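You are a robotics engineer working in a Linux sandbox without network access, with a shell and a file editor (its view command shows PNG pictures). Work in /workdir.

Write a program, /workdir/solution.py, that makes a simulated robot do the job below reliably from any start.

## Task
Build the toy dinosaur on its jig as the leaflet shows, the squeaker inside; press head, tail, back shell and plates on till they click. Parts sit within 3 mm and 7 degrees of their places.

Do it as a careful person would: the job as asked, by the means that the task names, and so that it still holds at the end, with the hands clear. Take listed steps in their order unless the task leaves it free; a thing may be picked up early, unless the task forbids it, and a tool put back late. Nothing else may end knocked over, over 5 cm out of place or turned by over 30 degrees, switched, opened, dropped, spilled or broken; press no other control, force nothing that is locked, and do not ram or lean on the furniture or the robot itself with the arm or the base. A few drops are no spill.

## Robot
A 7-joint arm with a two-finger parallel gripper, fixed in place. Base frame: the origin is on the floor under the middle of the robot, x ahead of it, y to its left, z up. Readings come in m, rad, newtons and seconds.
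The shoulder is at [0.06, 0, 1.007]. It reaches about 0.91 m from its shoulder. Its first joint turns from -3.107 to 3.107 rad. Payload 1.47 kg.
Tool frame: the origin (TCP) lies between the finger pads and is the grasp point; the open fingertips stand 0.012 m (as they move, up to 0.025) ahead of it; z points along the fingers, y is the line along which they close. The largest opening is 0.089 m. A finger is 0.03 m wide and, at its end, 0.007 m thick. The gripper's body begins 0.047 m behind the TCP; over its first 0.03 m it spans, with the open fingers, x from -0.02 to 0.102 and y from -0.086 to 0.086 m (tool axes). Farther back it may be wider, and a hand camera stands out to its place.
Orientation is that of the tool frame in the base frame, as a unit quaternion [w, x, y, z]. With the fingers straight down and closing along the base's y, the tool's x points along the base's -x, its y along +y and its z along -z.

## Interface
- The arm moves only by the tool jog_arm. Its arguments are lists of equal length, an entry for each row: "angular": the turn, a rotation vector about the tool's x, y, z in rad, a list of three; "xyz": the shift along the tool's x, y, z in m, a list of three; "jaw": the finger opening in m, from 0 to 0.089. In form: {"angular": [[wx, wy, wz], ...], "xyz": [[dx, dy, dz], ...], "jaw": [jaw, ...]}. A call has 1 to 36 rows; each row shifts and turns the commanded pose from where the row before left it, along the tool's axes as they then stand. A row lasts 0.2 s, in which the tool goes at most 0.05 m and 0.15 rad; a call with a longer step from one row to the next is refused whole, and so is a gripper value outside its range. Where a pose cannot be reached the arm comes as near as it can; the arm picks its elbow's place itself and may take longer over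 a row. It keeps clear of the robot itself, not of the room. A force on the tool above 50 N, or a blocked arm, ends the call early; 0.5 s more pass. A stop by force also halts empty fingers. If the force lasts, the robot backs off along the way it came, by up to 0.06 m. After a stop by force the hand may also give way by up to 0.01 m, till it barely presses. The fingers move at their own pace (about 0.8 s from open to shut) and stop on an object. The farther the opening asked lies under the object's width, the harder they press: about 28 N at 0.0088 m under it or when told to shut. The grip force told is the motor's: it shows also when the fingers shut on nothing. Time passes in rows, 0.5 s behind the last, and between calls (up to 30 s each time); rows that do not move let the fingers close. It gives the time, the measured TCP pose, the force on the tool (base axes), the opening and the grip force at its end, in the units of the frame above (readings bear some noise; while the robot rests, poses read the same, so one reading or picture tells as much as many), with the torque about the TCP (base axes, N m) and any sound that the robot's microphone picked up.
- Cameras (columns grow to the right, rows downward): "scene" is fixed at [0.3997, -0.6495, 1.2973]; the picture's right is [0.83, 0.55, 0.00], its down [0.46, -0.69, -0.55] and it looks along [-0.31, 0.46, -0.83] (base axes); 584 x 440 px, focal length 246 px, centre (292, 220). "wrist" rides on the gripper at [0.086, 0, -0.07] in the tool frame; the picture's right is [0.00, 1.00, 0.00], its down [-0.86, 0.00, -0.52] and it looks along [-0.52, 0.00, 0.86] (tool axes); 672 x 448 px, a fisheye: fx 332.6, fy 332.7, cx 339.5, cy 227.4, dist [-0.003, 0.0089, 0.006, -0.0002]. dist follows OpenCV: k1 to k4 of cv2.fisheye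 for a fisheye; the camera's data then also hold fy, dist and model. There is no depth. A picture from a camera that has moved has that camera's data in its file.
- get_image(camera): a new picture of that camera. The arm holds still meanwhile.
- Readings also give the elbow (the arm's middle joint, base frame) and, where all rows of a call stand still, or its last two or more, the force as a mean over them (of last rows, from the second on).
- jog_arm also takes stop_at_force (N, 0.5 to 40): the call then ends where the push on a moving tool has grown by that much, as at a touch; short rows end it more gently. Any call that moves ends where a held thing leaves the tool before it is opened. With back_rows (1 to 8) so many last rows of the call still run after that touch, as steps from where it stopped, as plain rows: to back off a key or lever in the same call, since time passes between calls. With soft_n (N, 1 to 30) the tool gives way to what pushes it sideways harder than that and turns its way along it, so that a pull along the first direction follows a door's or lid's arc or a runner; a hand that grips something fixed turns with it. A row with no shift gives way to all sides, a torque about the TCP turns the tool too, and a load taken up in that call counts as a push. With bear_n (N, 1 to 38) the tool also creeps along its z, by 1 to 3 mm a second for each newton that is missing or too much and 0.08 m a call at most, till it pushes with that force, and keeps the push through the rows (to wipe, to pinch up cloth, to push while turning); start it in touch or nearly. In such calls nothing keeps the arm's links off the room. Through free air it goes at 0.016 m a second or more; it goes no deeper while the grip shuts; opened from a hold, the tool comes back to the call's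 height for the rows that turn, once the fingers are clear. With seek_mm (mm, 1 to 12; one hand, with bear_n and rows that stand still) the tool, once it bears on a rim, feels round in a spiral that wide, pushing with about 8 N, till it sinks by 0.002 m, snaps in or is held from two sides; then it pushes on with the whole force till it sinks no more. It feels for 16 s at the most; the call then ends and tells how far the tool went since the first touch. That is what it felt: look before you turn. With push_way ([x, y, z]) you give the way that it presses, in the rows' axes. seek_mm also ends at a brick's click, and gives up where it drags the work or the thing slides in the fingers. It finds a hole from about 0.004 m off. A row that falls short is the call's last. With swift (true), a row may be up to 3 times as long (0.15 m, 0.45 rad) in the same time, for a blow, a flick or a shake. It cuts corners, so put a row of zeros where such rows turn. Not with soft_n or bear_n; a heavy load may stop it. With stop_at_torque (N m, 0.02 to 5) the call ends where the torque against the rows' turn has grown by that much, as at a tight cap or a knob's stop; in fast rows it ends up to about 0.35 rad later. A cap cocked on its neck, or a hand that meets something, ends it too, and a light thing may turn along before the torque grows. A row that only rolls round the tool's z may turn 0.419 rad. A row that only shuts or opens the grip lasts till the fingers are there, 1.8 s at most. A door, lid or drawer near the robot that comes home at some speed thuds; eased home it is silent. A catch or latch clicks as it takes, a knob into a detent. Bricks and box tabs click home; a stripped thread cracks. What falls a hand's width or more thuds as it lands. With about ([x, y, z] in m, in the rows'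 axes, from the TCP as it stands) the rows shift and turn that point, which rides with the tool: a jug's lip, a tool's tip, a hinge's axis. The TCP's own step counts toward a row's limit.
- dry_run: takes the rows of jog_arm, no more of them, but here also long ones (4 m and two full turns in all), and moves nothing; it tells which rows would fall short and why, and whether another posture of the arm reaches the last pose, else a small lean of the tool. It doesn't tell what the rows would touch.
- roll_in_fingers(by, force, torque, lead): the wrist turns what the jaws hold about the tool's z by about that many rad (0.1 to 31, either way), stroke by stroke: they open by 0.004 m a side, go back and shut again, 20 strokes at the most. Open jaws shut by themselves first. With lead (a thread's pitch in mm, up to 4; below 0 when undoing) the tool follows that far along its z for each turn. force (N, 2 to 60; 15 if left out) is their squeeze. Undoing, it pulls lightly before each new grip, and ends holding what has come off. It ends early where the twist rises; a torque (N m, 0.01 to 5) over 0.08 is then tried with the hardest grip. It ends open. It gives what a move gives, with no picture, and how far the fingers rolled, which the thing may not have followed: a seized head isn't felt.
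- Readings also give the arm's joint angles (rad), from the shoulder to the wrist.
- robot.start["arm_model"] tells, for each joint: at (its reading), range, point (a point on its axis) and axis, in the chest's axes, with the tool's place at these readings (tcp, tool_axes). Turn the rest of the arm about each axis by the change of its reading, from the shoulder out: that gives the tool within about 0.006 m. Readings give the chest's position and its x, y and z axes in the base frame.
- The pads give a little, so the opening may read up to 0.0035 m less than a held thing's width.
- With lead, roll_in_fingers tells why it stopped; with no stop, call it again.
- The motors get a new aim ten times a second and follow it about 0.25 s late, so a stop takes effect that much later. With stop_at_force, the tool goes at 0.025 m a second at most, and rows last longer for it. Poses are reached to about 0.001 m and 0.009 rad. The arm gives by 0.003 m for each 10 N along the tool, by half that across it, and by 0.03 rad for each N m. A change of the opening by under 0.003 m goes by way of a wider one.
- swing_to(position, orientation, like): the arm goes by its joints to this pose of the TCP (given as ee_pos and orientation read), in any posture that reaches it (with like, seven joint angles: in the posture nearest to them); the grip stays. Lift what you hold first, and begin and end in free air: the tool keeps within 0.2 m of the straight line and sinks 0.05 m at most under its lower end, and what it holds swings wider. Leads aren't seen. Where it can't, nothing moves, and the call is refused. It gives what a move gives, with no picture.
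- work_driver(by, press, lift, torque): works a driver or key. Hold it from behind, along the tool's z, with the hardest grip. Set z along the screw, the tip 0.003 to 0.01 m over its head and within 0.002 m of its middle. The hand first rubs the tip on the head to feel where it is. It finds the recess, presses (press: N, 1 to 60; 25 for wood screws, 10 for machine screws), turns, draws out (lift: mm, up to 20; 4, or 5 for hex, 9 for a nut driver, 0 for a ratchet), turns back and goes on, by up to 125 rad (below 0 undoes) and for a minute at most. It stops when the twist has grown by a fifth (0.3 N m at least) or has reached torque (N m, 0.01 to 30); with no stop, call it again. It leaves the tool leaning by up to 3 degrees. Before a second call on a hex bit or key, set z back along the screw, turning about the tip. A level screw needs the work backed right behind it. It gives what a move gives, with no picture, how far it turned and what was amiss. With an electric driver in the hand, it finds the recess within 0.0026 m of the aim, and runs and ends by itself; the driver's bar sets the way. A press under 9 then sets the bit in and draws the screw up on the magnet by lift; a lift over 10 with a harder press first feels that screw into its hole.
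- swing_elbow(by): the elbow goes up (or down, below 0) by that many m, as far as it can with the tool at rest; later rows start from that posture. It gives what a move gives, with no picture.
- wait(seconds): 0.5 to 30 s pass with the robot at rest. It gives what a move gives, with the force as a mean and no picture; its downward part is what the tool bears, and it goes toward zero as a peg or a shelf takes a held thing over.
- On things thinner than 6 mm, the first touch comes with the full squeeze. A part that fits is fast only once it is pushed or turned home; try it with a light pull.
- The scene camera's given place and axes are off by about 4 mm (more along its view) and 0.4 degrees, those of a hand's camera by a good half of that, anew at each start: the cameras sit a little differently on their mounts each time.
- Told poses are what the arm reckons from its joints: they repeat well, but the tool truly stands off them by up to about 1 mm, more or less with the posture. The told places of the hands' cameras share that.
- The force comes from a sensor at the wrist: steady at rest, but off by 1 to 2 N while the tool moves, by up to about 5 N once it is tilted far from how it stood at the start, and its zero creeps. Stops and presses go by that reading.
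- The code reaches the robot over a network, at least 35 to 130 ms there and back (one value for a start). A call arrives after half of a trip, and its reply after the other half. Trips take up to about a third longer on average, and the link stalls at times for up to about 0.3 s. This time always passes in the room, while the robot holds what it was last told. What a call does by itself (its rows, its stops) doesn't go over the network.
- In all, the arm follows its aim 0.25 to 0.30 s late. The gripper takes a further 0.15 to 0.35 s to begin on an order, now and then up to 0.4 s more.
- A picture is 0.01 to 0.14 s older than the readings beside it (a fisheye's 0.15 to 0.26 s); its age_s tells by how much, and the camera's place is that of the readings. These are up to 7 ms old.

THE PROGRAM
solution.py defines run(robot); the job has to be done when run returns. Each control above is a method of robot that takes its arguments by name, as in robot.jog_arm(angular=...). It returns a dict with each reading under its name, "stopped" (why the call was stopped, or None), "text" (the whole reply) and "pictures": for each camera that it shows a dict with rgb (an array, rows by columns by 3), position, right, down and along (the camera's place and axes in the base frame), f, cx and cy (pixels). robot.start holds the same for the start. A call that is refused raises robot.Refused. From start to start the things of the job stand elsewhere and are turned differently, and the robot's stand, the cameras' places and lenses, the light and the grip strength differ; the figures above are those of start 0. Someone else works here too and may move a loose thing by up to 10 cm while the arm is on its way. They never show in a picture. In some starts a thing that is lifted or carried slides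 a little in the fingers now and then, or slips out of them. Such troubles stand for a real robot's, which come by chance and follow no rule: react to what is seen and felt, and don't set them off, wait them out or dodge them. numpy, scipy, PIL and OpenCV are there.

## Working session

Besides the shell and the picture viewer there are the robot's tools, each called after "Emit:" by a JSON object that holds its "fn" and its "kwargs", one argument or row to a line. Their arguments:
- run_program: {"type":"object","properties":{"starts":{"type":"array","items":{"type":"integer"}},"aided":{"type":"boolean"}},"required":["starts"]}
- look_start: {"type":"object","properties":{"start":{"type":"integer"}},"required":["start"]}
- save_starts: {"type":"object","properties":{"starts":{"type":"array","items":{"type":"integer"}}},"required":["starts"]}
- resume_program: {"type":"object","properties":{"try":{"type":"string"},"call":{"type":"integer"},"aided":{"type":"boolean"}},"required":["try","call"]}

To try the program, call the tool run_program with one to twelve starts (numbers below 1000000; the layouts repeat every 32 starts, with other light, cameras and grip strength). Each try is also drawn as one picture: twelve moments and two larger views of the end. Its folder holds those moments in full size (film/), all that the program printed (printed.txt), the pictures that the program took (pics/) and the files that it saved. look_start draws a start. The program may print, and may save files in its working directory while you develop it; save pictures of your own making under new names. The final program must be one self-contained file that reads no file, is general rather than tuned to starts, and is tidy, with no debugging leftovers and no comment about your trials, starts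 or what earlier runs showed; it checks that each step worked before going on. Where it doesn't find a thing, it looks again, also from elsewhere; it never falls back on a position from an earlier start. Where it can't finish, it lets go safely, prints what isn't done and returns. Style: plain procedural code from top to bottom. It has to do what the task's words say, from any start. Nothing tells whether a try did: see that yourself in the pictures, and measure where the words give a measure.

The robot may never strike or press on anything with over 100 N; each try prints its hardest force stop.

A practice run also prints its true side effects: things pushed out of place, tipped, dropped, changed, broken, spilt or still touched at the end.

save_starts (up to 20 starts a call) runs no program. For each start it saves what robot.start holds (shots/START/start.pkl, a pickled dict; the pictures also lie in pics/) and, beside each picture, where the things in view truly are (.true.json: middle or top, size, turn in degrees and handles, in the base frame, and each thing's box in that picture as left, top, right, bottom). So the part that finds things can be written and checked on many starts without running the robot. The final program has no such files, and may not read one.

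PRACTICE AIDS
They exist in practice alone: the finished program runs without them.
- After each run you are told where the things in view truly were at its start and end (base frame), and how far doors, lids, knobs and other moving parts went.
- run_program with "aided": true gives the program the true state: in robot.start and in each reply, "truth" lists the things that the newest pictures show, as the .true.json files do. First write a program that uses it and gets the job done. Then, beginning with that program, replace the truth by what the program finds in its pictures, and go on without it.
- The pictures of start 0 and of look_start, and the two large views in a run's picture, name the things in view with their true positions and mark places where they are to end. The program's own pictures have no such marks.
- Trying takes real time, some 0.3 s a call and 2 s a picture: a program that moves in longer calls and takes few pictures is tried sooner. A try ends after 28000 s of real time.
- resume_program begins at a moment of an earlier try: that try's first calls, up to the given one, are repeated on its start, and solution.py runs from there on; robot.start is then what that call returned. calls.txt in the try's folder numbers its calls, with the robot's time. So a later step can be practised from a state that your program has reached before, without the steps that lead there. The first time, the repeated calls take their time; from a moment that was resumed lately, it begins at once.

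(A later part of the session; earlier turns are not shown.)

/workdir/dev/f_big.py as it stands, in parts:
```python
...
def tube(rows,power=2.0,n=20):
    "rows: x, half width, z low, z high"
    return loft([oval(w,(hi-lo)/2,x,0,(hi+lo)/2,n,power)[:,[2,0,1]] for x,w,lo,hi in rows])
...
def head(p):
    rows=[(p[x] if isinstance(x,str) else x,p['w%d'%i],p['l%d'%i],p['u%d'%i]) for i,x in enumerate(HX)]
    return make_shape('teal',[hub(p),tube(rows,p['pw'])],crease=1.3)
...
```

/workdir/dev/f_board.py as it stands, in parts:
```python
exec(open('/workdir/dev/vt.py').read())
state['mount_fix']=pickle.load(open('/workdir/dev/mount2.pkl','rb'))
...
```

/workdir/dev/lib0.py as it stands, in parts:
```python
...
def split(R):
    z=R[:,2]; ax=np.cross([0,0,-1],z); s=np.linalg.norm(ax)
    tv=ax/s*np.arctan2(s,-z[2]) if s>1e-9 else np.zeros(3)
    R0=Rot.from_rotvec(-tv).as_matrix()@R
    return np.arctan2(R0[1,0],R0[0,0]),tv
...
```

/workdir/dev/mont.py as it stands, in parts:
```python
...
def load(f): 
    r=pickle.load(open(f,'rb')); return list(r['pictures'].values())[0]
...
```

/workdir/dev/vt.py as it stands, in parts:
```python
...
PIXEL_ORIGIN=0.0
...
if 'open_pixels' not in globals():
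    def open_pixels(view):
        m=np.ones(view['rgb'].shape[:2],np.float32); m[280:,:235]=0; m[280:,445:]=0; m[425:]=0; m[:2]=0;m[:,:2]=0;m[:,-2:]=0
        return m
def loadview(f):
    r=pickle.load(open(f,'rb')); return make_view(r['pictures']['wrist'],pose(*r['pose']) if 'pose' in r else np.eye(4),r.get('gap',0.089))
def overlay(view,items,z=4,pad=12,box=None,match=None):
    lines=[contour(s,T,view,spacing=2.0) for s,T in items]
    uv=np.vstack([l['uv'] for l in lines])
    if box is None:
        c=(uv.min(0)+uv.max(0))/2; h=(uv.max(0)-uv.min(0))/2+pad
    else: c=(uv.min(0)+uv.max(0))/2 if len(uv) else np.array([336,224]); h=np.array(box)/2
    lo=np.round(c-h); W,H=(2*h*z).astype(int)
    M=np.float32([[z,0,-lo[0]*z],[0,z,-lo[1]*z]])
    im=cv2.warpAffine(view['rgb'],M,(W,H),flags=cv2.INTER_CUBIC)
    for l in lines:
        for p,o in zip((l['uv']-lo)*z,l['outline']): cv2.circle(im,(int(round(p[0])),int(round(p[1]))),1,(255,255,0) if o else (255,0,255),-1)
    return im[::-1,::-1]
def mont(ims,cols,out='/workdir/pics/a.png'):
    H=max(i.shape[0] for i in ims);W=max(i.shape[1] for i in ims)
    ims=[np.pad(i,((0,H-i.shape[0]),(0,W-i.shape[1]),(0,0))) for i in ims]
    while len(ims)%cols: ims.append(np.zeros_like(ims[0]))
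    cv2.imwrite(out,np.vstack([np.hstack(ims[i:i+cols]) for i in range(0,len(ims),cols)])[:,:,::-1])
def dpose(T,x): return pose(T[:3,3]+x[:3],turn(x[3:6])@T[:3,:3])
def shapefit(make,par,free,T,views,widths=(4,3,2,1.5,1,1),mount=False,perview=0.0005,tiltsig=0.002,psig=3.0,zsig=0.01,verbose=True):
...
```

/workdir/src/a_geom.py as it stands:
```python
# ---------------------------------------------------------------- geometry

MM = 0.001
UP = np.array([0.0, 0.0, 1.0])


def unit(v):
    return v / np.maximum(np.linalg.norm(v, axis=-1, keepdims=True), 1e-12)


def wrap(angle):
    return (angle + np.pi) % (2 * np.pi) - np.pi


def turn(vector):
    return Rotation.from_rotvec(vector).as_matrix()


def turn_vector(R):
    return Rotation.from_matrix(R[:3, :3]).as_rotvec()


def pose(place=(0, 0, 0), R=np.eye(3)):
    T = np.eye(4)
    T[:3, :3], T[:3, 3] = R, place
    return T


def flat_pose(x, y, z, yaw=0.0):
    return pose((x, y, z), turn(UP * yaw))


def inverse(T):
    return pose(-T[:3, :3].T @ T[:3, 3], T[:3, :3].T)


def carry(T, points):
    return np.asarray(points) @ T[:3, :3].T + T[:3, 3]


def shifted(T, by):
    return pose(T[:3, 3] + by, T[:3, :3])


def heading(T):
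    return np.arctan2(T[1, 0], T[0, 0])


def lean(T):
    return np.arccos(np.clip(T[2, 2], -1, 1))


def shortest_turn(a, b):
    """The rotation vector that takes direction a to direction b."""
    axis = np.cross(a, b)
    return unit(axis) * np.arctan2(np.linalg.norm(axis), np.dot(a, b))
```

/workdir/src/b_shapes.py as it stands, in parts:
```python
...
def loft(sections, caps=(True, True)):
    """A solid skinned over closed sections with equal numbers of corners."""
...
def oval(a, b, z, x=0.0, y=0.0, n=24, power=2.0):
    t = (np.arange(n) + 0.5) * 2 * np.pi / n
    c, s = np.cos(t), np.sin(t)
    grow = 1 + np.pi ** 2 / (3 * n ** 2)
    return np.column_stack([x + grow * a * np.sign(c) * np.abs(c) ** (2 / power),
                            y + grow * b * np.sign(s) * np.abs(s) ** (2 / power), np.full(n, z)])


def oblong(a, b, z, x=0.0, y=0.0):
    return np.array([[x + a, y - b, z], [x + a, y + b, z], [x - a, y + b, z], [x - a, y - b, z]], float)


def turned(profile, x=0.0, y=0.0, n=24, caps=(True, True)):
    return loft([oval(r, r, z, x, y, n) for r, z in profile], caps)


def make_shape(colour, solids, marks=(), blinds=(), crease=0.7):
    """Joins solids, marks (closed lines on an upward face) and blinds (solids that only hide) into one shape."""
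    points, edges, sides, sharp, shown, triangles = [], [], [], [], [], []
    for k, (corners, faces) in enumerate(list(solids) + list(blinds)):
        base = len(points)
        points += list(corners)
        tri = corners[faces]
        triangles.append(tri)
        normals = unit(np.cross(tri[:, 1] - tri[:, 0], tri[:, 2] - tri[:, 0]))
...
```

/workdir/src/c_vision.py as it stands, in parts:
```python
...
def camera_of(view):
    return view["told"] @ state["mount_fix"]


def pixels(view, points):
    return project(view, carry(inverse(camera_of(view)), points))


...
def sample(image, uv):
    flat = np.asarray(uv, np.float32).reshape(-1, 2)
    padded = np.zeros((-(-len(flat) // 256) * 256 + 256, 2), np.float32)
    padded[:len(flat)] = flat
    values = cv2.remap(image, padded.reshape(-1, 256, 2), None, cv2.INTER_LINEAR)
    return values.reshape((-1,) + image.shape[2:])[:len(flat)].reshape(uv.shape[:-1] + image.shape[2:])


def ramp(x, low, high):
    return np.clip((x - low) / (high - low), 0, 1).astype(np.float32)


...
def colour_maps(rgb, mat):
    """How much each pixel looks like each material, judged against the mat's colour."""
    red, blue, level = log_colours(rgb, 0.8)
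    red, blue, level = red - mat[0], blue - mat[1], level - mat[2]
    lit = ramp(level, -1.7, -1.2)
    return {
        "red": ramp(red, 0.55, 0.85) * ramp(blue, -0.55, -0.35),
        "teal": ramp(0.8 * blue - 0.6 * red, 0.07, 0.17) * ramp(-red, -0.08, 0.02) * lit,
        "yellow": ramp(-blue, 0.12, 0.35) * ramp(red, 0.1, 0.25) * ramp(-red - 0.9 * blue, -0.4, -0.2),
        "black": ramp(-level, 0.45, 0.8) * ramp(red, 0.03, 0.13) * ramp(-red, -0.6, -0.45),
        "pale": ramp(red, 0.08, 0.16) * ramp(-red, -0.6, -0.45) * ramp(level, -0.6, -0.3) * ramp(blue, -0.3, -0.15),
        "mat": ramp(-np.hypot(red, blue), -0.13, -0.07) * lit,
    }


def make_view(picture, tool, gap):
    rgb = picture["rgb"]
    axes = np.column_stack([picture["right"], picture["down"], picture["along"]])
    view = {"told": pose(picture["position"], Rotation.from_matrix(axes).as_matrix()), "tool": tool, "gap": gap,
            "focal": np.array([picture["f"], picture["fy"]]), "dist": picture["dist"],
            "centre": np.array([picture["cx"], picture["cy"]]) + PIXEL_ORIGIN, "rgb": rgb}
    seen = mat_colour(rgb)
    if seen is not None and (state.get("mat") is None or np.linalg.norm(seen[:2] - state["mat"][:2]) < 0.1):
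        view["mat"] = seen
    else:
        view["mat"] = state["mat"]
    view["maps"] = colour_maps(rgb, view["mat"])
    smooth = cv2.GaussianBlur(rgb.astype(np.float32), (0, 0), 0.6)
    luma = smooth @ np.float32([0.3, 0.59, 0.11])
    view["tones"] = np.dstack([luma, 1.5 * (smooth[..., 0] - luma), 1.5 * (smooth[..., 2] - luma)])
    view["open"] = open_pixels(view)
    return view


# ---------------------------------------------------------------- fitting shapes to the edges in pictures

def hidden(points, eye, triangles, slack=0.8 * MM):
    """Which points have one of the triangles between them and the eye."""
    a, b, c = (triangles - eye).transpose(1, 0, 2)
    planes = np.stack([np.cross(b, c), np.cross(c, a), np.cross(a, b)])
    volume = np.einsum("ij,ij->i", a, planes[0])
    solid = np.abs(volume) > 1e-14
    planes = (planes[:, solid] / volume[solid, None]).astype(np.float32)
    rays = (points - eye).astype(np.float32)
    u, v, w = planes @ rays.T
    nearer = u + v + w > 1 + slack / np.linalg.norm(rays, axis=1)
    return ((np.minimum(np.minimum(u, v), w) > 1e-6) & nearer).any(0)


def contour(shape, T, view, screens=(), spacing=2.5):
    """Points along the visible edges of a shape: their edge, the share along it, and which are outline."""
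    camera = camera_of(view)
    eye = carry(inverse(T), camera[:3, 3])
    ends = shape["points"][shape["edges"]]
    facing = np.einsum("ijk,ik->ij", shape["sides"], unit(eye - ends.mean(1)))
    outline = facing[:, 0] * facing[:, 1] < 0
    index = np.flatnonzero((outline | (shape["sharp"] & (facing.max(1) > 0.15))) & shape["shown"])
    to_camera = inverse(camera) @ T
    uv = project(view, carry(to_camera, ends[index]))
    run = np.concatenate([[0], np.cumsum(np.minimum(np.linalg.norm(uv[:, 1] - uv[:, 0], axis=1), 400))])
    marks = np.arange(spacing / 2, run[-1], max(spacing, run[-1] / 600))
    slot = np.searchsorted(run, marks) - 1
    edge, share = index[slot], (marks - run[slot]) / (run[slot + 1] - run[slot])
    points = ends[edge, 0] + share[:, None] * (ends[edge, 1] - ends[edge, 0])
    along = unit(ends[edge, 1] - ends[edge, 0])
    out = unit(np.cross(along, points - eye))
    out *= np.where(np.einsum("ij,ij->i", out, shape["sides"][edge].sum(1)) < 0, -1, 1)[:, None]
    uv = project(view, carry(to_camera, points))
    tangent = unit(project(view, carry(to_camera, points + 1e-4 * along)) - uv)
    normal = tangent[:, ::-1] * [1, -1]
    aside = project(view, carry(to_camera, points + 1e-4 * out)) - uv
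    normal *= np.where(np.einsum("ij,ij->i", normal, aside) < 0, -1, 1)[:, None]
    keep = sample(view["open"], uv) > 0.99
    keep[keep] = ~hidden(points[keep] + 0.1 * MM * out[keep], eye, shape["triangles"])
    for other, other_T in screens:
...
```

View /workdir/pics/a.png

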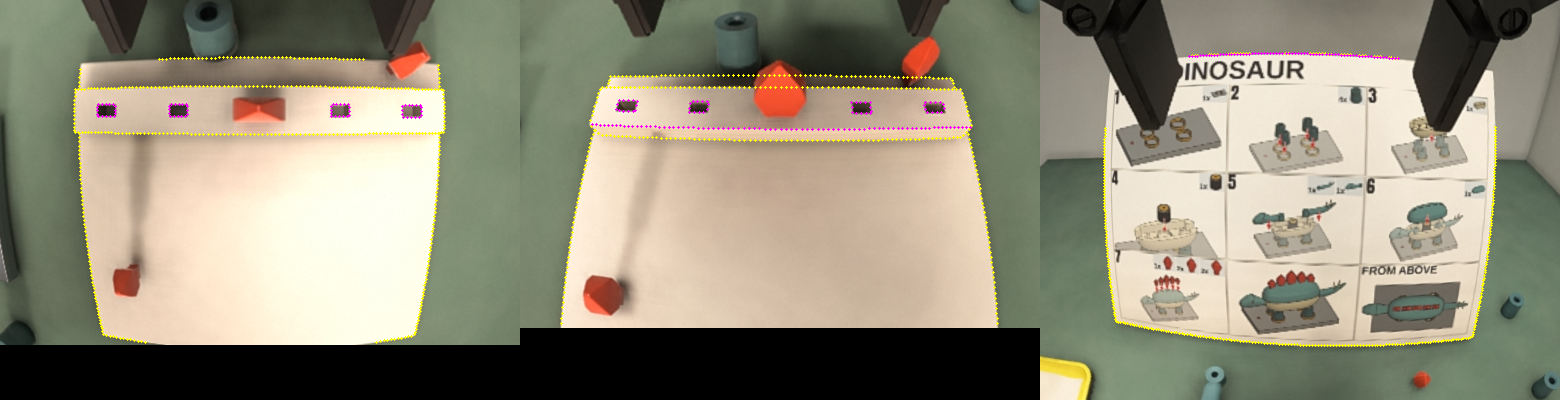

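```bash
cd /workdir; cp src/b_shapes.py dev/b_shapes_old.py; cp src/c_vision.py dev/c_vision_old.py
python3 - <<'E'
s=open('/workdir/src/b_shapes.py').read()
s=s.split('def make_shape')[0]
s+='''def tube(stations, power):
    """A solid along x from stations of (x, half width, lowest z, highest z)."""
    return loft([oval(w, (high - low) / 2, x, 0, (high + low) / 2, 20, power)[:, [2, 0, 1]]
                 for x, w, low, high in stations])


def block(a, b, low, high, x=0.0, y=0.0):
    return loft([oblong(a, b, low, x, y), oblong(a, b, high, x, y)])


def surface_points(triangles, spacing):
    found = []
    for a, b, c in triangles:
        m, n = (int(np.ceil(np.linalg.norm(side) / (0.7 * spacing))) + 1 for side in (b - a, c - a))
        u, v = np.meshgrid(np.linspace(0, 1, max(m, n)), np.linspace(0, 1, max(m, n)))
        inside = u + v <= 1.0001
        found.append(a + u[inside, None] * (b - a) + v[inside, None] * (c - a))
    found = np.concatenate(found)
    return found[np.unique(np.round(found / spacing), axis=0, return_index=True)[1]]


def make_shape(colour, solids, marks=(), blinds=(), crease=1.2, spacing=2.0):
    """Joins solids, marks (closed lines on an upward face) and blinds (solids that only hide) into one shape."""
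    points, edges, sides, triangles = [], [], [], []
    for corners, faces in solids:
        base = len(points)
        points += list(corners)
        triangles.append(corners[faces])
        a, b, c = triangles[-1].transpose(1, 0, 2)
        owners = {}
        for face, normal in zip(faces + base, unit(np.cross(b - a, c - a))):
            for edge in zip(face, np.roll(face, 1)):
                owners.setdefault(tuple(sorted(edge)), []).append(normal)
        edges += [edge for edge, pair in owners.items() if len(pair) == 2]
        sides += [pair for pair in owners.values() if len(pair) == 2]
    sharp = [np.dot(*pair) < np.cos(crease) for pair in sides]
    for line in marks:
        base = len(points)
        points += list(np.asarray(line, float))
        edges += [(base + j, base + (j + 1) % len(line)) for j in range(len(line))]
        sides += [[UP, UP]] * len(line)
        sharp += [True] * len(line)
    triangles = np.concatenate(triangles + [corners[faces] for corners, faces in blinds])
    points, skin = np.array(points) * MM, surface_points(triangles, spacing) * MM
    low, high = points.min(0), points.max(0)
    axis = np.argmax(high - low)
    cuts = np.linspace(low[axis], high[axis], 4)
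    slabs = [skin[(skin[:, axis] > a - spacing * MM) & (skin[:, axis] < b + spacing * MM)] for a, b in zip(cuts, cuts[1:])]
    return {"colour": colour, "points": points, "edges": np.array(edges), "sides": np.array(sides),
            "sharp": np.array(sharp), "triangles": triangles * MM, "skin": skin, "middle": (low + high) / 2,
            "radius": np.linalg.norm(high - low) / 2, "slabs": [slab[ConvexHull(slab).vertices] for slab in slabs]}


def jig_shape():
    rings = [turned([(15.35, 14), (15.35, 20), (15, 20), (12.65, 18.6), (12.65, 14)], x, y, 28, (False, False))
             for x, y in LEG_SPOTS]
    marks = [oval(r, r, 14.05, x, y, 28) for x, y in LEG_SPOTS for r in (15.5, 12.5)]
    marks.append([(72.7, 5.1, 14.1), (80.7, 0, 14.1), (72.7, -5.1, 14.1)])
    return make_shape(None, [block(95, 55, 0, 14)] + rings, marks, spacing=3)


def belly_wall(side):
    """One of the two walls between the belly shell's hollow and its outside."""
    sections = []
    for z, a, b in ((22, 60.65, 29.2), (27.3, 63, 29.7), (32.7, 63.95, 29.75), (38, 64.5, 29.8)):
        t = np.linspace(np.arcsin((10 / b) ** 1.4), np.pi - np.arcsin((8.5 / b) ** 1.4), 21)
        line = np.column_stack([a * np.sign(np.cos(t)) * np.abs(np.cos(t)) ** (1 / 1.4), b * np.sin(t) ** (1 / 1.4)])
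        line = np.vstack([line, [(-48.2, 8.5), (-48.2, 20), (48.2, 20), (48.2, 10)]])
        sections.append(np.column_stack([line * [1, side], np.full(25, z)])[::side])
    points, faces = loft(sections, (False, False))
    top = np.array([(24, 0, 23), (23, 10, 22), (22, 20, 21)] + [(23 - (i >= 10), i, i + 1) for i in range(20)])
    return points, np.vstack([faces, 75 + (top if side > 0 else (24 - top)[:, ::-1])])


def belly_shape():
    hull = [oval(a, b, z, n=40, power=2.8) for z, a, b in ((8.3, 49.1, 22), (13, 54.7, 26.6), (17, 58.2, 27.85), (22, 60.65, 29.2))]
    solids = [loft(hull, (True, False)), belly_wall(1), belly_wall(-1),
              turned([(15.55, 22), (15.55, 26.85), (13.25, 25), (13.25, 22)], caps=(False, False))]
    solids += [turned([(r, 22), (r, 33), (r - 1, 35.9)], x, 0, 12, (False, True)) for x, r in ((POST_X, 3.4), (-POST_X, 4.5))]
    solids += [turned([(2.9, 0), (4, 1.4), (4, 10)], x, y, 10, (True, False)) for x, y in LEG_SPOTS]
    floor = loft([oval(60, 29, z, power=2.8) for z in (21.8, 21.9)], (False, True))
    return make_shape("cream", solids, [[(19.2, 5, 22.2), (27.1, 0, 22.2), (19.2, -5, 22.2)]], [floor], spacing=2.5)


def back_shape():
    dome = ((6, 64.4, 29.75), (12.4, 64.05, 29.8), (18.8, 62.4, 28.8), (25.2, 59.2, 27.05), (30.5, 54.2, 24.05),
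            (34.7, 48, 20.25), (37.9, 42.3, 16), (40.5, 31, 12), (42, 18.3, 6), (42.3, 12, 2))
    marks = [[(s * (x - a), -2.65, inner), (s * (x + a), -2.65, outer), (s * (x + a), 2.65, outer), (s * (x - a), 2.65, inner)]
             for x, a, inner, outer, signs in ((0, 6.3, 42.2, 42.2, (1,)), (23.1, 5.2, 41.9, 41.2, (1, -1)),
                                               (44.3, 4.2, 38.9, 34.8, (1, -1))) for s in signs]
    lip = block(40, 19.5, 0, 6)
    return make_shape("teal", [loft([oval(a, b, z, n=40, power=2.76) for z, a, b in dome])], marks, [lip], spacing=2.5)


def hub(bore):
    return turned([(bore, 0), (9.55, 0), (9.55, 15), (bore, 15), (bore, 0)], caps=(False, False))


def head_shape():
    stations = ((7, 5.7, 0.4, 14.1), (12, 8.2, 0, 14.8), (22, 9.15, 0, 14.8), (32, 9.4, 0, 15.9), (40, 10.4, 0, 21.3),
                (48, 12.65, 0, 26.5), (52.7, 13.7, 0, 29.9), (66, 13.25, 0, 26), (74, 11.1, 0.9, 20.3),
                (80, 8.75, 1.6, 15.7), (82.9, 5.7, 2.9, 12.7))
    return make_shape("teal", [hub(3.5), tube(stations, 2.9)], crease=1.3)


def tail_shape():
    stations = ((7, 5.5, 0, 13.7), (12, 7.4, 0.2, 14.45), (25, 7.7, 0.5, 14.5), (40, 7.5, 0.8, 14.85), (50, 7.15, 2, 15.8),
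                (60, 6.1, 4.6, 17.1), (70, 4.8, 9.7, 19.5), (80, 2.2, 15.6, 24), (88.3, 1, 20, 26))
    spikes = []
    for foot, point in (((62.8, 3.2, 16.6), (64.8, 8.7, 25.5)), ((74.5, 2.6, 19.8), (77, 8.7, 29.5))):
        for side in (1, -1):
            a, b = np.multiply(foot, [1, side, 1]), np.multiply(point, [1, side, 1])
            corners, faces = turned([(2.3, 0), (0.7, np.linalg.norm(b - a))], n=8)
            spikes.append((corners @ turn(shortest_turn(UP, unit(b - a))).T + a, faces))
    return make_shape("teal", [hub(4.5), tube(stations, 3.0)], blinds=spikes, crease=1.3)


def plate_shape(tab, foot, width, height):
    blade = height - 10
    levels = ((tab - 1.4, 1.1, 0), (tab, 2.5, 1.5), (tab, 2.5, 10.1), (foot, 4.9, 10.1), (width, 4.9, 10 + 0.4 * blade),
              (0.74 * width, 4.35, 10 + 0.66 * blade), (0.85, 1.3, height))
    return make_shape("red", [loft([oblong(*level) for level in levels])], crease=0.5, spacing=1.5)


def build_shapes():
    leg = ((11, 0), (11.95, 1.5), (11.9, 8), (11.2, 14), (10.85, 20), (11.05, 28), (5.7, 28), (4.1, 26.3), (4.1, 14))
    squeaker = turned([(12.1, 0), (13.05, 1), (13.05, 23.9), (12, 25)], n=28)
    rim = [oval(a, b, z, n=56, power=14) for a, b, z in ((148, 88, 0), (155, 95, 14), (149, 89, 14), (141, 81, 4))]
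    slots = [oblong(a, 2.95, 18.05, x, RAIL_Y) for kind, x, a in RAIL_SLOTS]
    sheet = loft([oblong(211, 1.5, 0), oblong(211, 1.5, 262, 0, 151)])
    strut = loft([oblong(211, 90, 0, 0, 103), oblong(211, 1, 250, 0, 150)])
    return {
        "jig": jig_shape(), "belly": belly_shape(), "back": back_shape(), "head": head_shape(), "tail": tail_shape(),
        "leg": make_shape("teal", [turned(leg, n=28)], crease=0.6),
        "squeaker": make_shape(None, [squeaker], [oval(9.55, 9.55, 25.15), oval(2.3, 2.3, 25.15, n=12)], crease=1.3),
        "small plate": plate_shape(4, 4.7, 7.9, 29), "medium plate": plate_shape(5, 6, 9.6, 36),
        "large plate": plate_shape(6, 6.9, 11.1, 43),
        "tray": make_shape("yellow", [loft(rim)], crease=3, spacing=4),
        "board": make_shape(None, [block(100, 85, 0, 6), block(95.2, 11.1, 6.1, 18, 0, RAIL_Y)], slots, spacing=4),
        "leaflet": make_shape(None, [sheet], blinds=[strut], spacing=12),
    }


'''
open('/workdir/src/b_shapes.py','w').write(s)

s=open('/workdir/src/c_vision.py').read()
s=s.split('# ---------------------------------------------------------------- fitting shapes')[0]
s=s.replace('''np.array([picture["cx"], picture["cy"]]) + PIXEL_ORIGIN''','''np.array([picture["cx"], picture["cy"]])''')
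s=s.replace('''def make_view(''','''def open_pixels(view):
    """1 where the picture shows the room, 0 on the hand and outside the lens's circle."""
    height, width = view["rgb"].shape[:2]
    mask = np.zeros((height, width), np.uint8)
    cv2.circle(mask, tuple(int(c) for c in view["centre"]), int(1.03 * view["focal"][0]), 1, -1)
    cv2.rectangle(mask, (0, 0), (width - 1, height - 1), 0, 3)
    for low, high in hand_boxes(view["gap"], 1 * MM if state["calibrated"] else 3.5 * MM)[:SEEN_BOXES]:
        steps = np.stack(np.meshgrid(*np.linspace(low, high, 4).T), -1).reshape(-1, 3)
        for side in (1, -1):
            uv = pixels(view, carry(view["tool"], steps * [1, side, 1]))
            cv2.fillConvexPoly(mask, cv2.convexHull(uv.astype(np.int32)), 0)
    return mask.astype(np.float32)


def make_view(''')
s=s.replace('''        "mat": ramp(''','''        "cream": ramp(red, 0.13, 0.2) * ramp(-red, -0.55, -0.45) * ramp(-blue, -0.12, -0.06) * ramp(blue, -0.3, -0.2) * lit,
        "mat": ramp(''')
s+='''# ---------------------------------------------------------------- fitting shapes to the edges in pictures

def hidden(points, eye, triangles, slack=0.8 * MM):
    """Which points have one of the triangles between them and the eye."""
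    a, b, c = (triangles - eye).transpose(1, 0, 2)
    planes = np.stack([np.cross(b, c), np.cross(c, a), np.cross(a, b)])
    volume = np.einsum("ij,ij->i", a, planes[0])
    facing = volume < -1e-14
    planes = (planes[:, facing] / volume[facing, None]).astype(np.float32)
    rays = (points - eye).astype(np.float32)
    u, v, w = planes @ rays.T
    nearer = u + v + w > 1 + slack / np.linalg.norm(rays, axis=1)
    return ((np.minimum(np.minimum(u, v), w) > 1e-6) & nearer).any(0)


def behind_hand(view, points):
    into = inverse(view["tool"])
    eye = carry(into, camera_of(view)[:3, 3])
    rays = carry(into, points) - eye
    rays[:, 1] = np.abs(rays[:, 1] + eye[1]) - np.sign(rays[:, 1] + eye[1]) * eye[1]
    eyes = np.tile(eye, (len(rays), 1))
    eyes[:, 1] *= np.sign(carry(into, points)[:, 1])
    boxes = hand_boxes(view["gap"], 0.7 * MM if state["calibrated"] else 3.5 * MM)[:SEEN_BOXES]
    crossings = (boxes[:, :, None] - eyes) / np.where(np.abs(rays) < 1e-9, 1e-9, rays)
    enter, leave = crossings.min(1).max(2), crossings.max(1).min(2)
    return ((enter < leave) & (enter < 1) & (leave > 0)).any(0)


def contour(shape, T, view, screens=(), spacing=2.5, most=450):
    """Points along the visible edges of a shape, with their pixels and outward normals in the picture."""
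    eye = carry(inverse(T), camera_of(view)[:3, 3])
    ends = shape["points"][shape["edges"]]
    facing = np.einsum("ijk,ik->ij", shape["sides"], unit(eye - ends.mean(1)))
    outline = facing[:, 0] * facing[:, 1] < 0
    index = np.flatnonzero(outline | (shape["sharp"] & (facing.max(1) > 0.15)))
    uv = pixels(view, carry(T, ends[index]))
    run = np.concatenate([[0], np.cumsum(np.minimum(np.linalg.norm(uv[:, 1] - uv[:, 0], axis=1), 400))])
    marks = np.arange(spacing / 2, run[-1], max(spacing, run[-1] / most))
    slot = np.searchsorted(run, marks) - 1
    edge, share = index[slot], (marks - run[slot]) / (run[slot + 1] - run[slot])
    points = ends[edge, 0] + share[:, None] * (ends[edge, 1] - ends[edge, 0])
    along = unit(ends[edge, 1] - ends[edge, 0])
    out = unit(np.cross(along, points - eye))
    out *= np.where(np.einsum("ij,ij->i", out, shape["sides"][edge].sum(1)) < 0, -1, 1)[:, None]
    placed = carry(T, points)
    uv = pixels(view, placed)
    normal = unit(pixels(view, carry(T, points + 1e-4 * along)) - uv)[:, ::-1] * [1, -1]
    aside = pixels(view, carry(T, points + 1e-4 * out)) - uv
    normal *= np.where(np.einsum("ij,ij->i", normal, aside) < 0, -1, 1)[:, None]
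    size = np.array(view["rgb"].shape[1::-1])
    keep = np.all((uv > 6) & (uv < size - 7), 1) & (np.linalg.norm(uv - view["centre"], axis=1) < view["focal"][0])
    keep[keep] = ~behind_hand(view, placed[keep])
    keep[keep] = ~hidden(points[keep] + 0.1 * MM * out[keep], eye, shape["triangles"])
    for other, other_T in screens:
        into = inverse(other_T)
        from_eye, middle = carry(into @ T, eye), other["middle"]
        seen = carry(into, placed)
        near = keep & (np.linalg.norm(np.cross(unit(seen - from_eye), middle - from_eye), axis=1) < other["radius"])
        if near.any():
            keep[near] = ~hidden(seen[near], from_eye, other["triangles"], 0.3 * MM)
    return {"points": placed[keep], "uv": uv[keep], "normal": normal[keep], "outline": outline[edge[keep]],
            "colour": shape["colour"], "length": keep.sum() * max(spacing, run[-1] / most)}


def edge_scores(view, line, reach):
    """How well each step along each contour point's normal looks like the shape's edge."""
    steps = np.arange(-reach - 3, reach + 3.01, 0.5)
    spots = line["uv"][:, None] + steps[:, None] * line["normal"][:, None]
    tangent = (line["normal"][:, ::-1] * [1, -1])[:, None]
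    tones = sum(sample(view["tones"], spots + k * tangent) for k in (-1, 0, 1)) / 3
    slope = np.linalg.norm(tones[:, 2:] - tones[:, :-2], axis=2)[:, 5:-5]
    scaled = slope / (tones[:, 6:-6, 0] + 40)
    score = scaled ** 2 / (scaled ** 2 + 0.035 ** 2)
    if line["colour"] in ("teal", "red"):
        match = sample(view["maps"][line["colour"]], spots)
        inner, outer = (match[:, :-12] + match[:, 2:-10]) / 2, (match[:, 12:] + match[:, 10:-2]) / 2
        score = score * np.where(line["outline"][:, None], (0.3 + 0.7 * inner) * (1 - 0.5 * outer), 0.8)
    return steps[6:-6], slope, score


def match_edges(view, line, width):
    """For each contour point, how far along its normal the likeliest edge lies, and a weight."""
    steps, slope, score = edge_scores(view, line, np.ceil(2.2 * width + 1))
    peak = (slope[:, 1:-1] >= slope[:, :-2]) & (slope[:, 1:-1] > slope[:, 2:])
    liking = peak * score[:, 1:-1] * np.exp(-0.5 * (steps[1:-1] / width) ** 2)
    best, rows = liking.argmax(1) + 1, np.arange(len(slope))
    a, b, c = slope[rows, best - 1], slope[rows, best], slope[rows, best + 1]
    offset = steps[best] + 0.25 * np.clip((c - a) / np.maximum(2 * b - a - c, 1e-6), -1, 1)
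    return offset, score[rows, best] * (liking.max(1) > 0)


def pixel_rates(view, line, pivot):
    """How the contour points move along their normals for shifts along, and turns about, the pivot frame's axes."""
    by_place = np.column_stack([np.einsum("ij,ij->i", pixels(view, line["points"] + 1e-5 * axis) - line["uv"], line["normal"])
                                for axis in np.eye(3)]) / 1e-5
    by_turn = np.cross(line["points"] - pivot[:3, 3], by_place)
    return np.hstack([by_place @ pivot[:3, :3], by_turn @ pivot[:3, :3]])


def nudge(pivot, x):
    """The base-frame motion that shifts by x[:3] and turns by x[3:] in the pivot frame."""
    return pivot @ pose(x[:3], turn(x[3:6])) @ inverse(pivot)


def fit(members, views, spread, axes=np.eye(3), widths=(4, 2.5, 1.5, 1, 1), screens=(), start=None, calibrate=False):
    """Moves a rigid group of (shape, pose) onto the edges in the views.

    spread is the doubt in the given pose: three shifts and three turns along the axes. Each view may be off by a
    little on its own; with calibrate the camera's mount is corrected too. Returns the motion and the share of the
    contour that lies on an edge.
    """
    pivot = pose(carry(members[0][1], members[0][0]["middle"]), axes)
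    doubt = np.concatenate([spread, MOUNT_DOUBT if calibrate else np.full(6, 1e-9), np.full(3 * len(views), VIEW_DOUBT)])
    x, mount, quality = np.zeros(len(doubt)), state["mount_fix"], 0.0
    if start is not None:
        begun = inverse(pivot) @ start @ pivot
        x[:6] = np.concatenate([begun[:3, 3], turn_vector(begun)])
    for width in widths:
        rates, offsets, weights, shares = [], [], [], []
        for k, view in enumerate(views):
            motion = shifted(nudge(pivot, x), x[12 + 3 * k:15 + 3 * k])
            placed = [(shape, motion @ T) for shape, T in members]
            lines = [contour(shape, T, view, placed[:i] + placed[i + 1:] + list(screens)) for i, (shape, T) in enumerate(placed)]
            count = sum(len(line["uv"]) for line in lines)
            for line in (line for line in lines if len(line["uv"])):
                offset, weight = match_edges(view, line, width)
                rate = np.zeros((len(offset), len(x)))
                rate[:, :6] = pixel_rates(view, line, pose(carry(motion, pivot[:3, 3]), axes))
                rate[:, 12 + 3 * k:15 + 3 * k] = rate[:, :3] @ axes.T
                if calibrate:
                    rate[:, 6:12] = -pixel_rates(view, line, camera_of(view))
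                rates.append(rate)
                offsets.append(offset)
                weights.append(weight)
                shares.append(np.full(len(offset), min(1, 40 / count)))
        if sum(map(len, offsets)) < 12:
            return np.eye(4), 0.0
        rate, offset, weight, share = (np.concatenate(v) for v in (rates, offsets, weights, shares))
        step, scaled = np.zeros(len(x)), rate * doubt
        for _ in range(5):
            miss = offset - rate @ step
            trust = weight * share / (1 + (miss / (0.45 * width)) ** 2) / (0.15 + 0.1 * width) ** 2
            step = doubt * np.linalg.solve(scaled.T @ (scaled * trust[:, None]) + np.eye(len(x)),
                                           scaled.T @ (trust * offset) - x / doubt)
        x += step
        quality = np.mean(ramp(weight, 0.1, 0.35) * np.exp(-0.5 * ((offset - rate @ step) / 0.7) ** 2))
        if calibrate:
            state["mount_fix"] = mount @ pose(x[6:9], turn(x[9:12]))
    return nudge(pivot, x), quality


'''
open('/workdir/src/c_vision.py','w').write(s)
E
cat > src/0_head.py <<'E'
"""Builds the toy dinosaur on its jig: legs, belly shell, squeaker, head, tail, back shell and five plates.

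Everything is found with the wrist camera, by fitting the parts' shapes to the edges in its pictures. Each part is
gripped in a way that suits both where it lies and where it goes, is measured again in the hand, is set in by feel,
and is checked by sight (and by its click) before the next one is fetched.
"""
import cv2
import numpy as np
from scipy import ndimage
from scipy.spatial import ConvexHull
from scipy.spatial.transform import Rotation

MM = 0.001
UP = np.array([0.0, 0.0, 1.0])

# The toy, in mm. On the jig and on the shells x points to the head.
LEG_SPOTS = ((34.4, 15.7), (34.4, -15.7), (-34.4, 19.2), (-34.4, -19.2))
POST_X = 36.3
RAIL_Y = 58.2
RAIL_SLOTS = (("medium plate", -76.1, 5.45), ("small plate", -38.05, 4.45), ("large plate", 0, 6.45),
              ("small plate", 38.05, 4.45), ("medium plate", 76.1, 5.45))

# The robot.
UPPER_ARM, FOREARM, WRIST_OFFSET, HAND_LENGTH = 0.2977, 0.3512, 0.076, 0.247
UPPER_ARM_BEND, FOREARM_BEND = 0.1773, 0.2225
WIDE_OPEN = 0.089
SEEN_BOXES = 6
MOUNT_DOUBT = np.array([0.004, 0.004, 0.005, 0.008, 0.008, 0.008])
VIEW_DOUBT = 0.3 * MM

state = {}


E
sed -i '/^MM = 0.001$/d; /^UP = np.array/d' src/a_geom.py; python3 - <<'E'
s=open('/workdir/src/a_geom.py').read().replace('geometry\n\n\n\ndef','geometry\n\ndef'); open('/workdir/src/a_geom.py','w').write(s)
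E
cat > src/d_arm.py <<'E'
# ---------------------------------------------------------------- the arm's and the hand's shape

def tip_reach(gap):
    """How far the fingertips stand ahead of the TCP at this opening."""
    return np.sqrt(0.055 ** 2 - (gap / 2 - 0.009) ** 2) - 0.0297


def hand_boxes(gap, grow=0.0):
    """Boxes (lowest and highest corner, tool frame) round the half of the hand with y above 0."""
    y, z = gap / 2 / MM, tip_reach(gap) / MM
    boxes = np.array([
        [(-15, y, z - 40), (15, y + 7, z)],
        [(-11, y + 7, z - 42), (11, y + 14, z - 9)],
        [(-15, y + 2, z - 56), (15, y + 19, z - 38)],
        [(-11, y + 12, z - 70), (11, y + 35, z - 47)],
        [(-15, min(y + 2, y / 2 + 8), -60), (15, max(y + 14, 26), z - 50)],
        [(-20, -1, -77), (20, 52, -47)],
        [(-31, -1, -105), (31, 54, -77)],
        [(-39, -1, -150), (39, 54, -105)],
        [(-14, 40, -100), (14, y + 42, z - 55)],
        [(70, -1, -102), (114, 18, -60)],
        [(30, -1, -140), (100, 8, -85)],
        [(-47, -1, -300), (47, 58, -150)]]) * MM
    return boxes + grow * np.array([[-1], [1]])


def arm_at(joints):
    """The tool's pose, the elbow and the wrist for these joint angles."""
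    model = state["arm"]
    T, places = pose(state["chest"]), []
    for angle, point, axis in zip(joints - model["at"], model["point"], model["axis"]):
        places.append(carry(T, point))
        R = turn(unit(axis) * angle)
        T = T @ pose(point - R @ point, R)
    return T @ pose(model["tcp"], model["tool_axes"].T), places[3], places[5]


def postures(T):
    """The elbow-up postures that reach a tool pose, each as joint angles, elbow, wrist and the reach to spare."""
    x, y, z = T[:3, :3].T
    angles = np.linspace(-3.0, 3.0, 61)

    def solve(roll):
        offset = np.cos(roll)[:, None] * x - np.sin(roll)[:, None] * y
        wrist = T[:3, 3] - HAND_LENGTH * z - WRIST_OFFSET * offset - state["shoulder"]
        span = np.linalg.norm(wrist, axis=1)
        rise, out = np.arcsin(wrist[:, 2] / span), unit(wrist * [1, 1, 0])
        upper = rise + np.arccos(np.clip((UPPER_ARM ** 2 + span ** 2 - FOREARM ** 2) / (2 * UPPER_ARM * span), -1, 1))
        fore = rise - np.arccos(np.clip((FOREARM ** 2 + span ** 2 - UPPER_ARM ** 2) / (2 * FOREARM * span), -1, 1)) - FOREARM_BEND
        return wrist, span, out, upper, fore, np.cos(fore)[:, None] * out + np.sin(fore)[:, None] * UP, offset

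    *_, forearm, offset = solve(angles)
    skew = np.einsum("ij,ij->i", forearm, np.cross(z, offset))
    at = np.flatnonzero(skew[:-1] * skew[1:] < 0)
    rolls = angles[at] + 0.1 * skew[at] / (skew[at] - skew[at + 1])
    found = []
    for roll, wrist, span, out, upper, fore, forearm, offset in zip(rolls, *solve(rolls)):
        level, hinge = np.cross(UP, out), np.cross(offset, z)
        lift = np.pi / 2 - upper - UPPER_ARM_BEND
        joints = np.array([np.arctan2(out[1], out[0]), lift, 0, np.pi / 2 - lift - fore,
                           np.arctan2(np.cross(level, hinge) @ forearm, level @ hinge),
                           np.arctan2(forearm @ offset, forearm @ z), roll])
        low, high = state["arm"]["range"].T
        if span < UPPER_ARM + FOREARM and np.all((joints > low + 0.05) & (joints < high - 0.05)):
            elbow = state["shoulder"] + UPPER_ARM * (np.cos(upper) * out + np.sin(upper) * UP)
            found.append({"joints": joints, "elbow": elbow, "wrist": wrist + state["shoulder"], "spare": UPPER_ARM + FOREARM - span})
    return found


E
python3 - <<'E'
s=open('/workdir/dev/vt.py').read()
s=s.split("def dpose")[0]
s=s.replace(s[s.index("state={"):s.index("def loadview")],'''for f in sorted(glob.glob('/workdir/src/*.py')): exec(compile(open(f).read(),f,'exec'))
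state.update(mount_fix=np.eye(4),mat=None,calibrated=False)
SH=build_shapes()
''')
s=s.replace("lines=[contour(s,T,view,spacing=2.0) for s,T in items]","lines=[contour(s,T,view,[o for o in items if o[1] is not T],spacing=2.0) for s,T in items]")
open('/workdir/dev/vt.py','w').write(s)
E
cat > dev/t1.py <<'E'
import time; t0=time.time()
exec(open('/workdir/dev/vt.py').read())
print(time.time()-t0,{k:(len(v['triangles']),len(v['skin']),sum(map(len,v['slabs']))) for k,v in SH.items()})
views=[loadview(f) for f in sorted(glob.glob('/workdir/runs/005_start2/jig_*.pkl'))]
M2=pickle.load(open('/workdir/dev/mount2.pkl','rb')); print(M2[:3,3]*1e3,turn_vector(M2))
for sel in (range(12),(1,4,7,10),(0,4,7,10,6),(1,3,7,9),(1,7,4)):
    state['mount_fix']=np.eye(4); T=flat_pose(0.461,-0.043,0.74,np.pi/2+0.02); t0=time.time()
    D,q=fit([(SH['jig'],T)],[views[i] for i in sel],[.01,.01,.005,.002,.002,.1],widths=(8,6,4,3,2,1.5,1,1),calibrate=True)
    print(sel,(D@T)[:3,3],q,state['mount_fix'][:3,3]*1e3,turn_vector(state['mount_fix']),time.time()-t0)
st=pickle.load(open('/workdir/shots/4/start.pkl','rb'))
state.update(arm={k:np.array(v) for k,v in st['arm_model'].items()},chest=np.array(st['chest position'])); state['shoulder']=state['chest']+state['arm']['point'][0]
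for q in ([0.3,0.2,0,1.8,0.1,1.2,0.5],[0.3,1.2,0,0.6,0.4,0.3,-1],[-0.6,0.3,0,2.2,2.0,1.1,-2]):
    T,e,w=arm_at(np.array(q)); t0=time.time(); P=postures(T); print(q,[p['joints'].round(3) for p in P],time.time()-t0)
state['mount_fix']=np.eye(4); state['calibrated']=True
ims=[]
for g in (89,58,20):
    v=loadview(f'/workdir/runs/006_start12/gap_{g:03d}.pkl'); im=(255*(v['rgb']/255.)**0.6).astype(np.uint8)
    cs,_=cv2.findContours(v['open'].astype(np.uint8),cv2.RETR_LIST,cv2.CHAIN_APPROX_NONE); cv2.drawContours(im,cs,-1,(255,255,0),1); ims.append(im[200:])
mont(ims,3)
E
python3 dev/t1.py
```

```text
1.248079538345337 {'jig': (912, 6016, 96), 'belly': (1162, 4770, 702), 'back': (816, 4315, 1108), 'head': (632, 2280, 412), 'tail': (680, 1719, 312), 'leg': (504, 942, 298), 'squeaker': (224, 850, 192), 'small plate': (56, 548, 83), 'medium plate': (56, 742, 92), 'large plate': (56, 944, 89), 'tray': (448, 8968, 259), 'board': (32, 4974, 73), 'leaflet': (32, 3473, 50)}
[-0.6835 -3.1894 -4.2652] [ 0.002  -0.0003 -0.0014]
range(0, 12) [ 0.4584 -0.0452  0.7387] 0.7598660316645666 [-0.733  -3.1707 -3.9967] [ 0.0021 -0.0001 -0.0017] 0.45661330223083496
(1, 4, 7, 10) [ 0.4583 -0.0451  0.7386] 0.7982302610050422 [-0.4415 -2.9943 -4.4166] [ 0.0038 -0.0014 -0.001 ] 0.1401660442352295
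(0, 4, 7, 10, 6) [ 0.4584 -0.0452  0.7394] 0.7987063315672501 [-0.3047 -2.7369 -4.9781] [ 0.0034 -0.0019 -0.0003] 0.1858072280883789
(1, 3, 7, 9) [ 0.4584 -0.0451  0.7394] 0.7862883788069625 [-0.5251 -2.7919 -4.7598] [ 0.0023 -0.0007 -0.0025] 0.14639830589294434
(1, 7, 4) [ 0.4583 -0.045   0.7388] 0.7945387745165892 [-0.3807 -3.1123 -4.4871] [ 0.0021 -0.0016 -0.001 ] 0.10717010498046875
[0.3, 0.2, 0, 1.8, 0.1, 1.2, 0.5] [array([0.3  , 0.199, 0.   , 1.8  , 0.1  , 1.2  , 0.5  ])] 0.00041985511779785156
[0.3, 1.2, 0, 0.6, 0.4, 0.3, -1] [array([ 0.3  ,  1.195,  0.   ,  0.61 ,  0.403,  0.296, -1.004])] 0.0003154277801513672
[-0.6, 0.3, 0, 2.2, 2.0, 1.1, -2] [array([-0.6  ,  0.299,  0.   ,  2.201,  2.   ,  1.1  , -2.   ]), array([-0.726,  0.745,  0.   ,  1.947, -1.186, -1.236,  0.978])] 0.00029277801513671875
```

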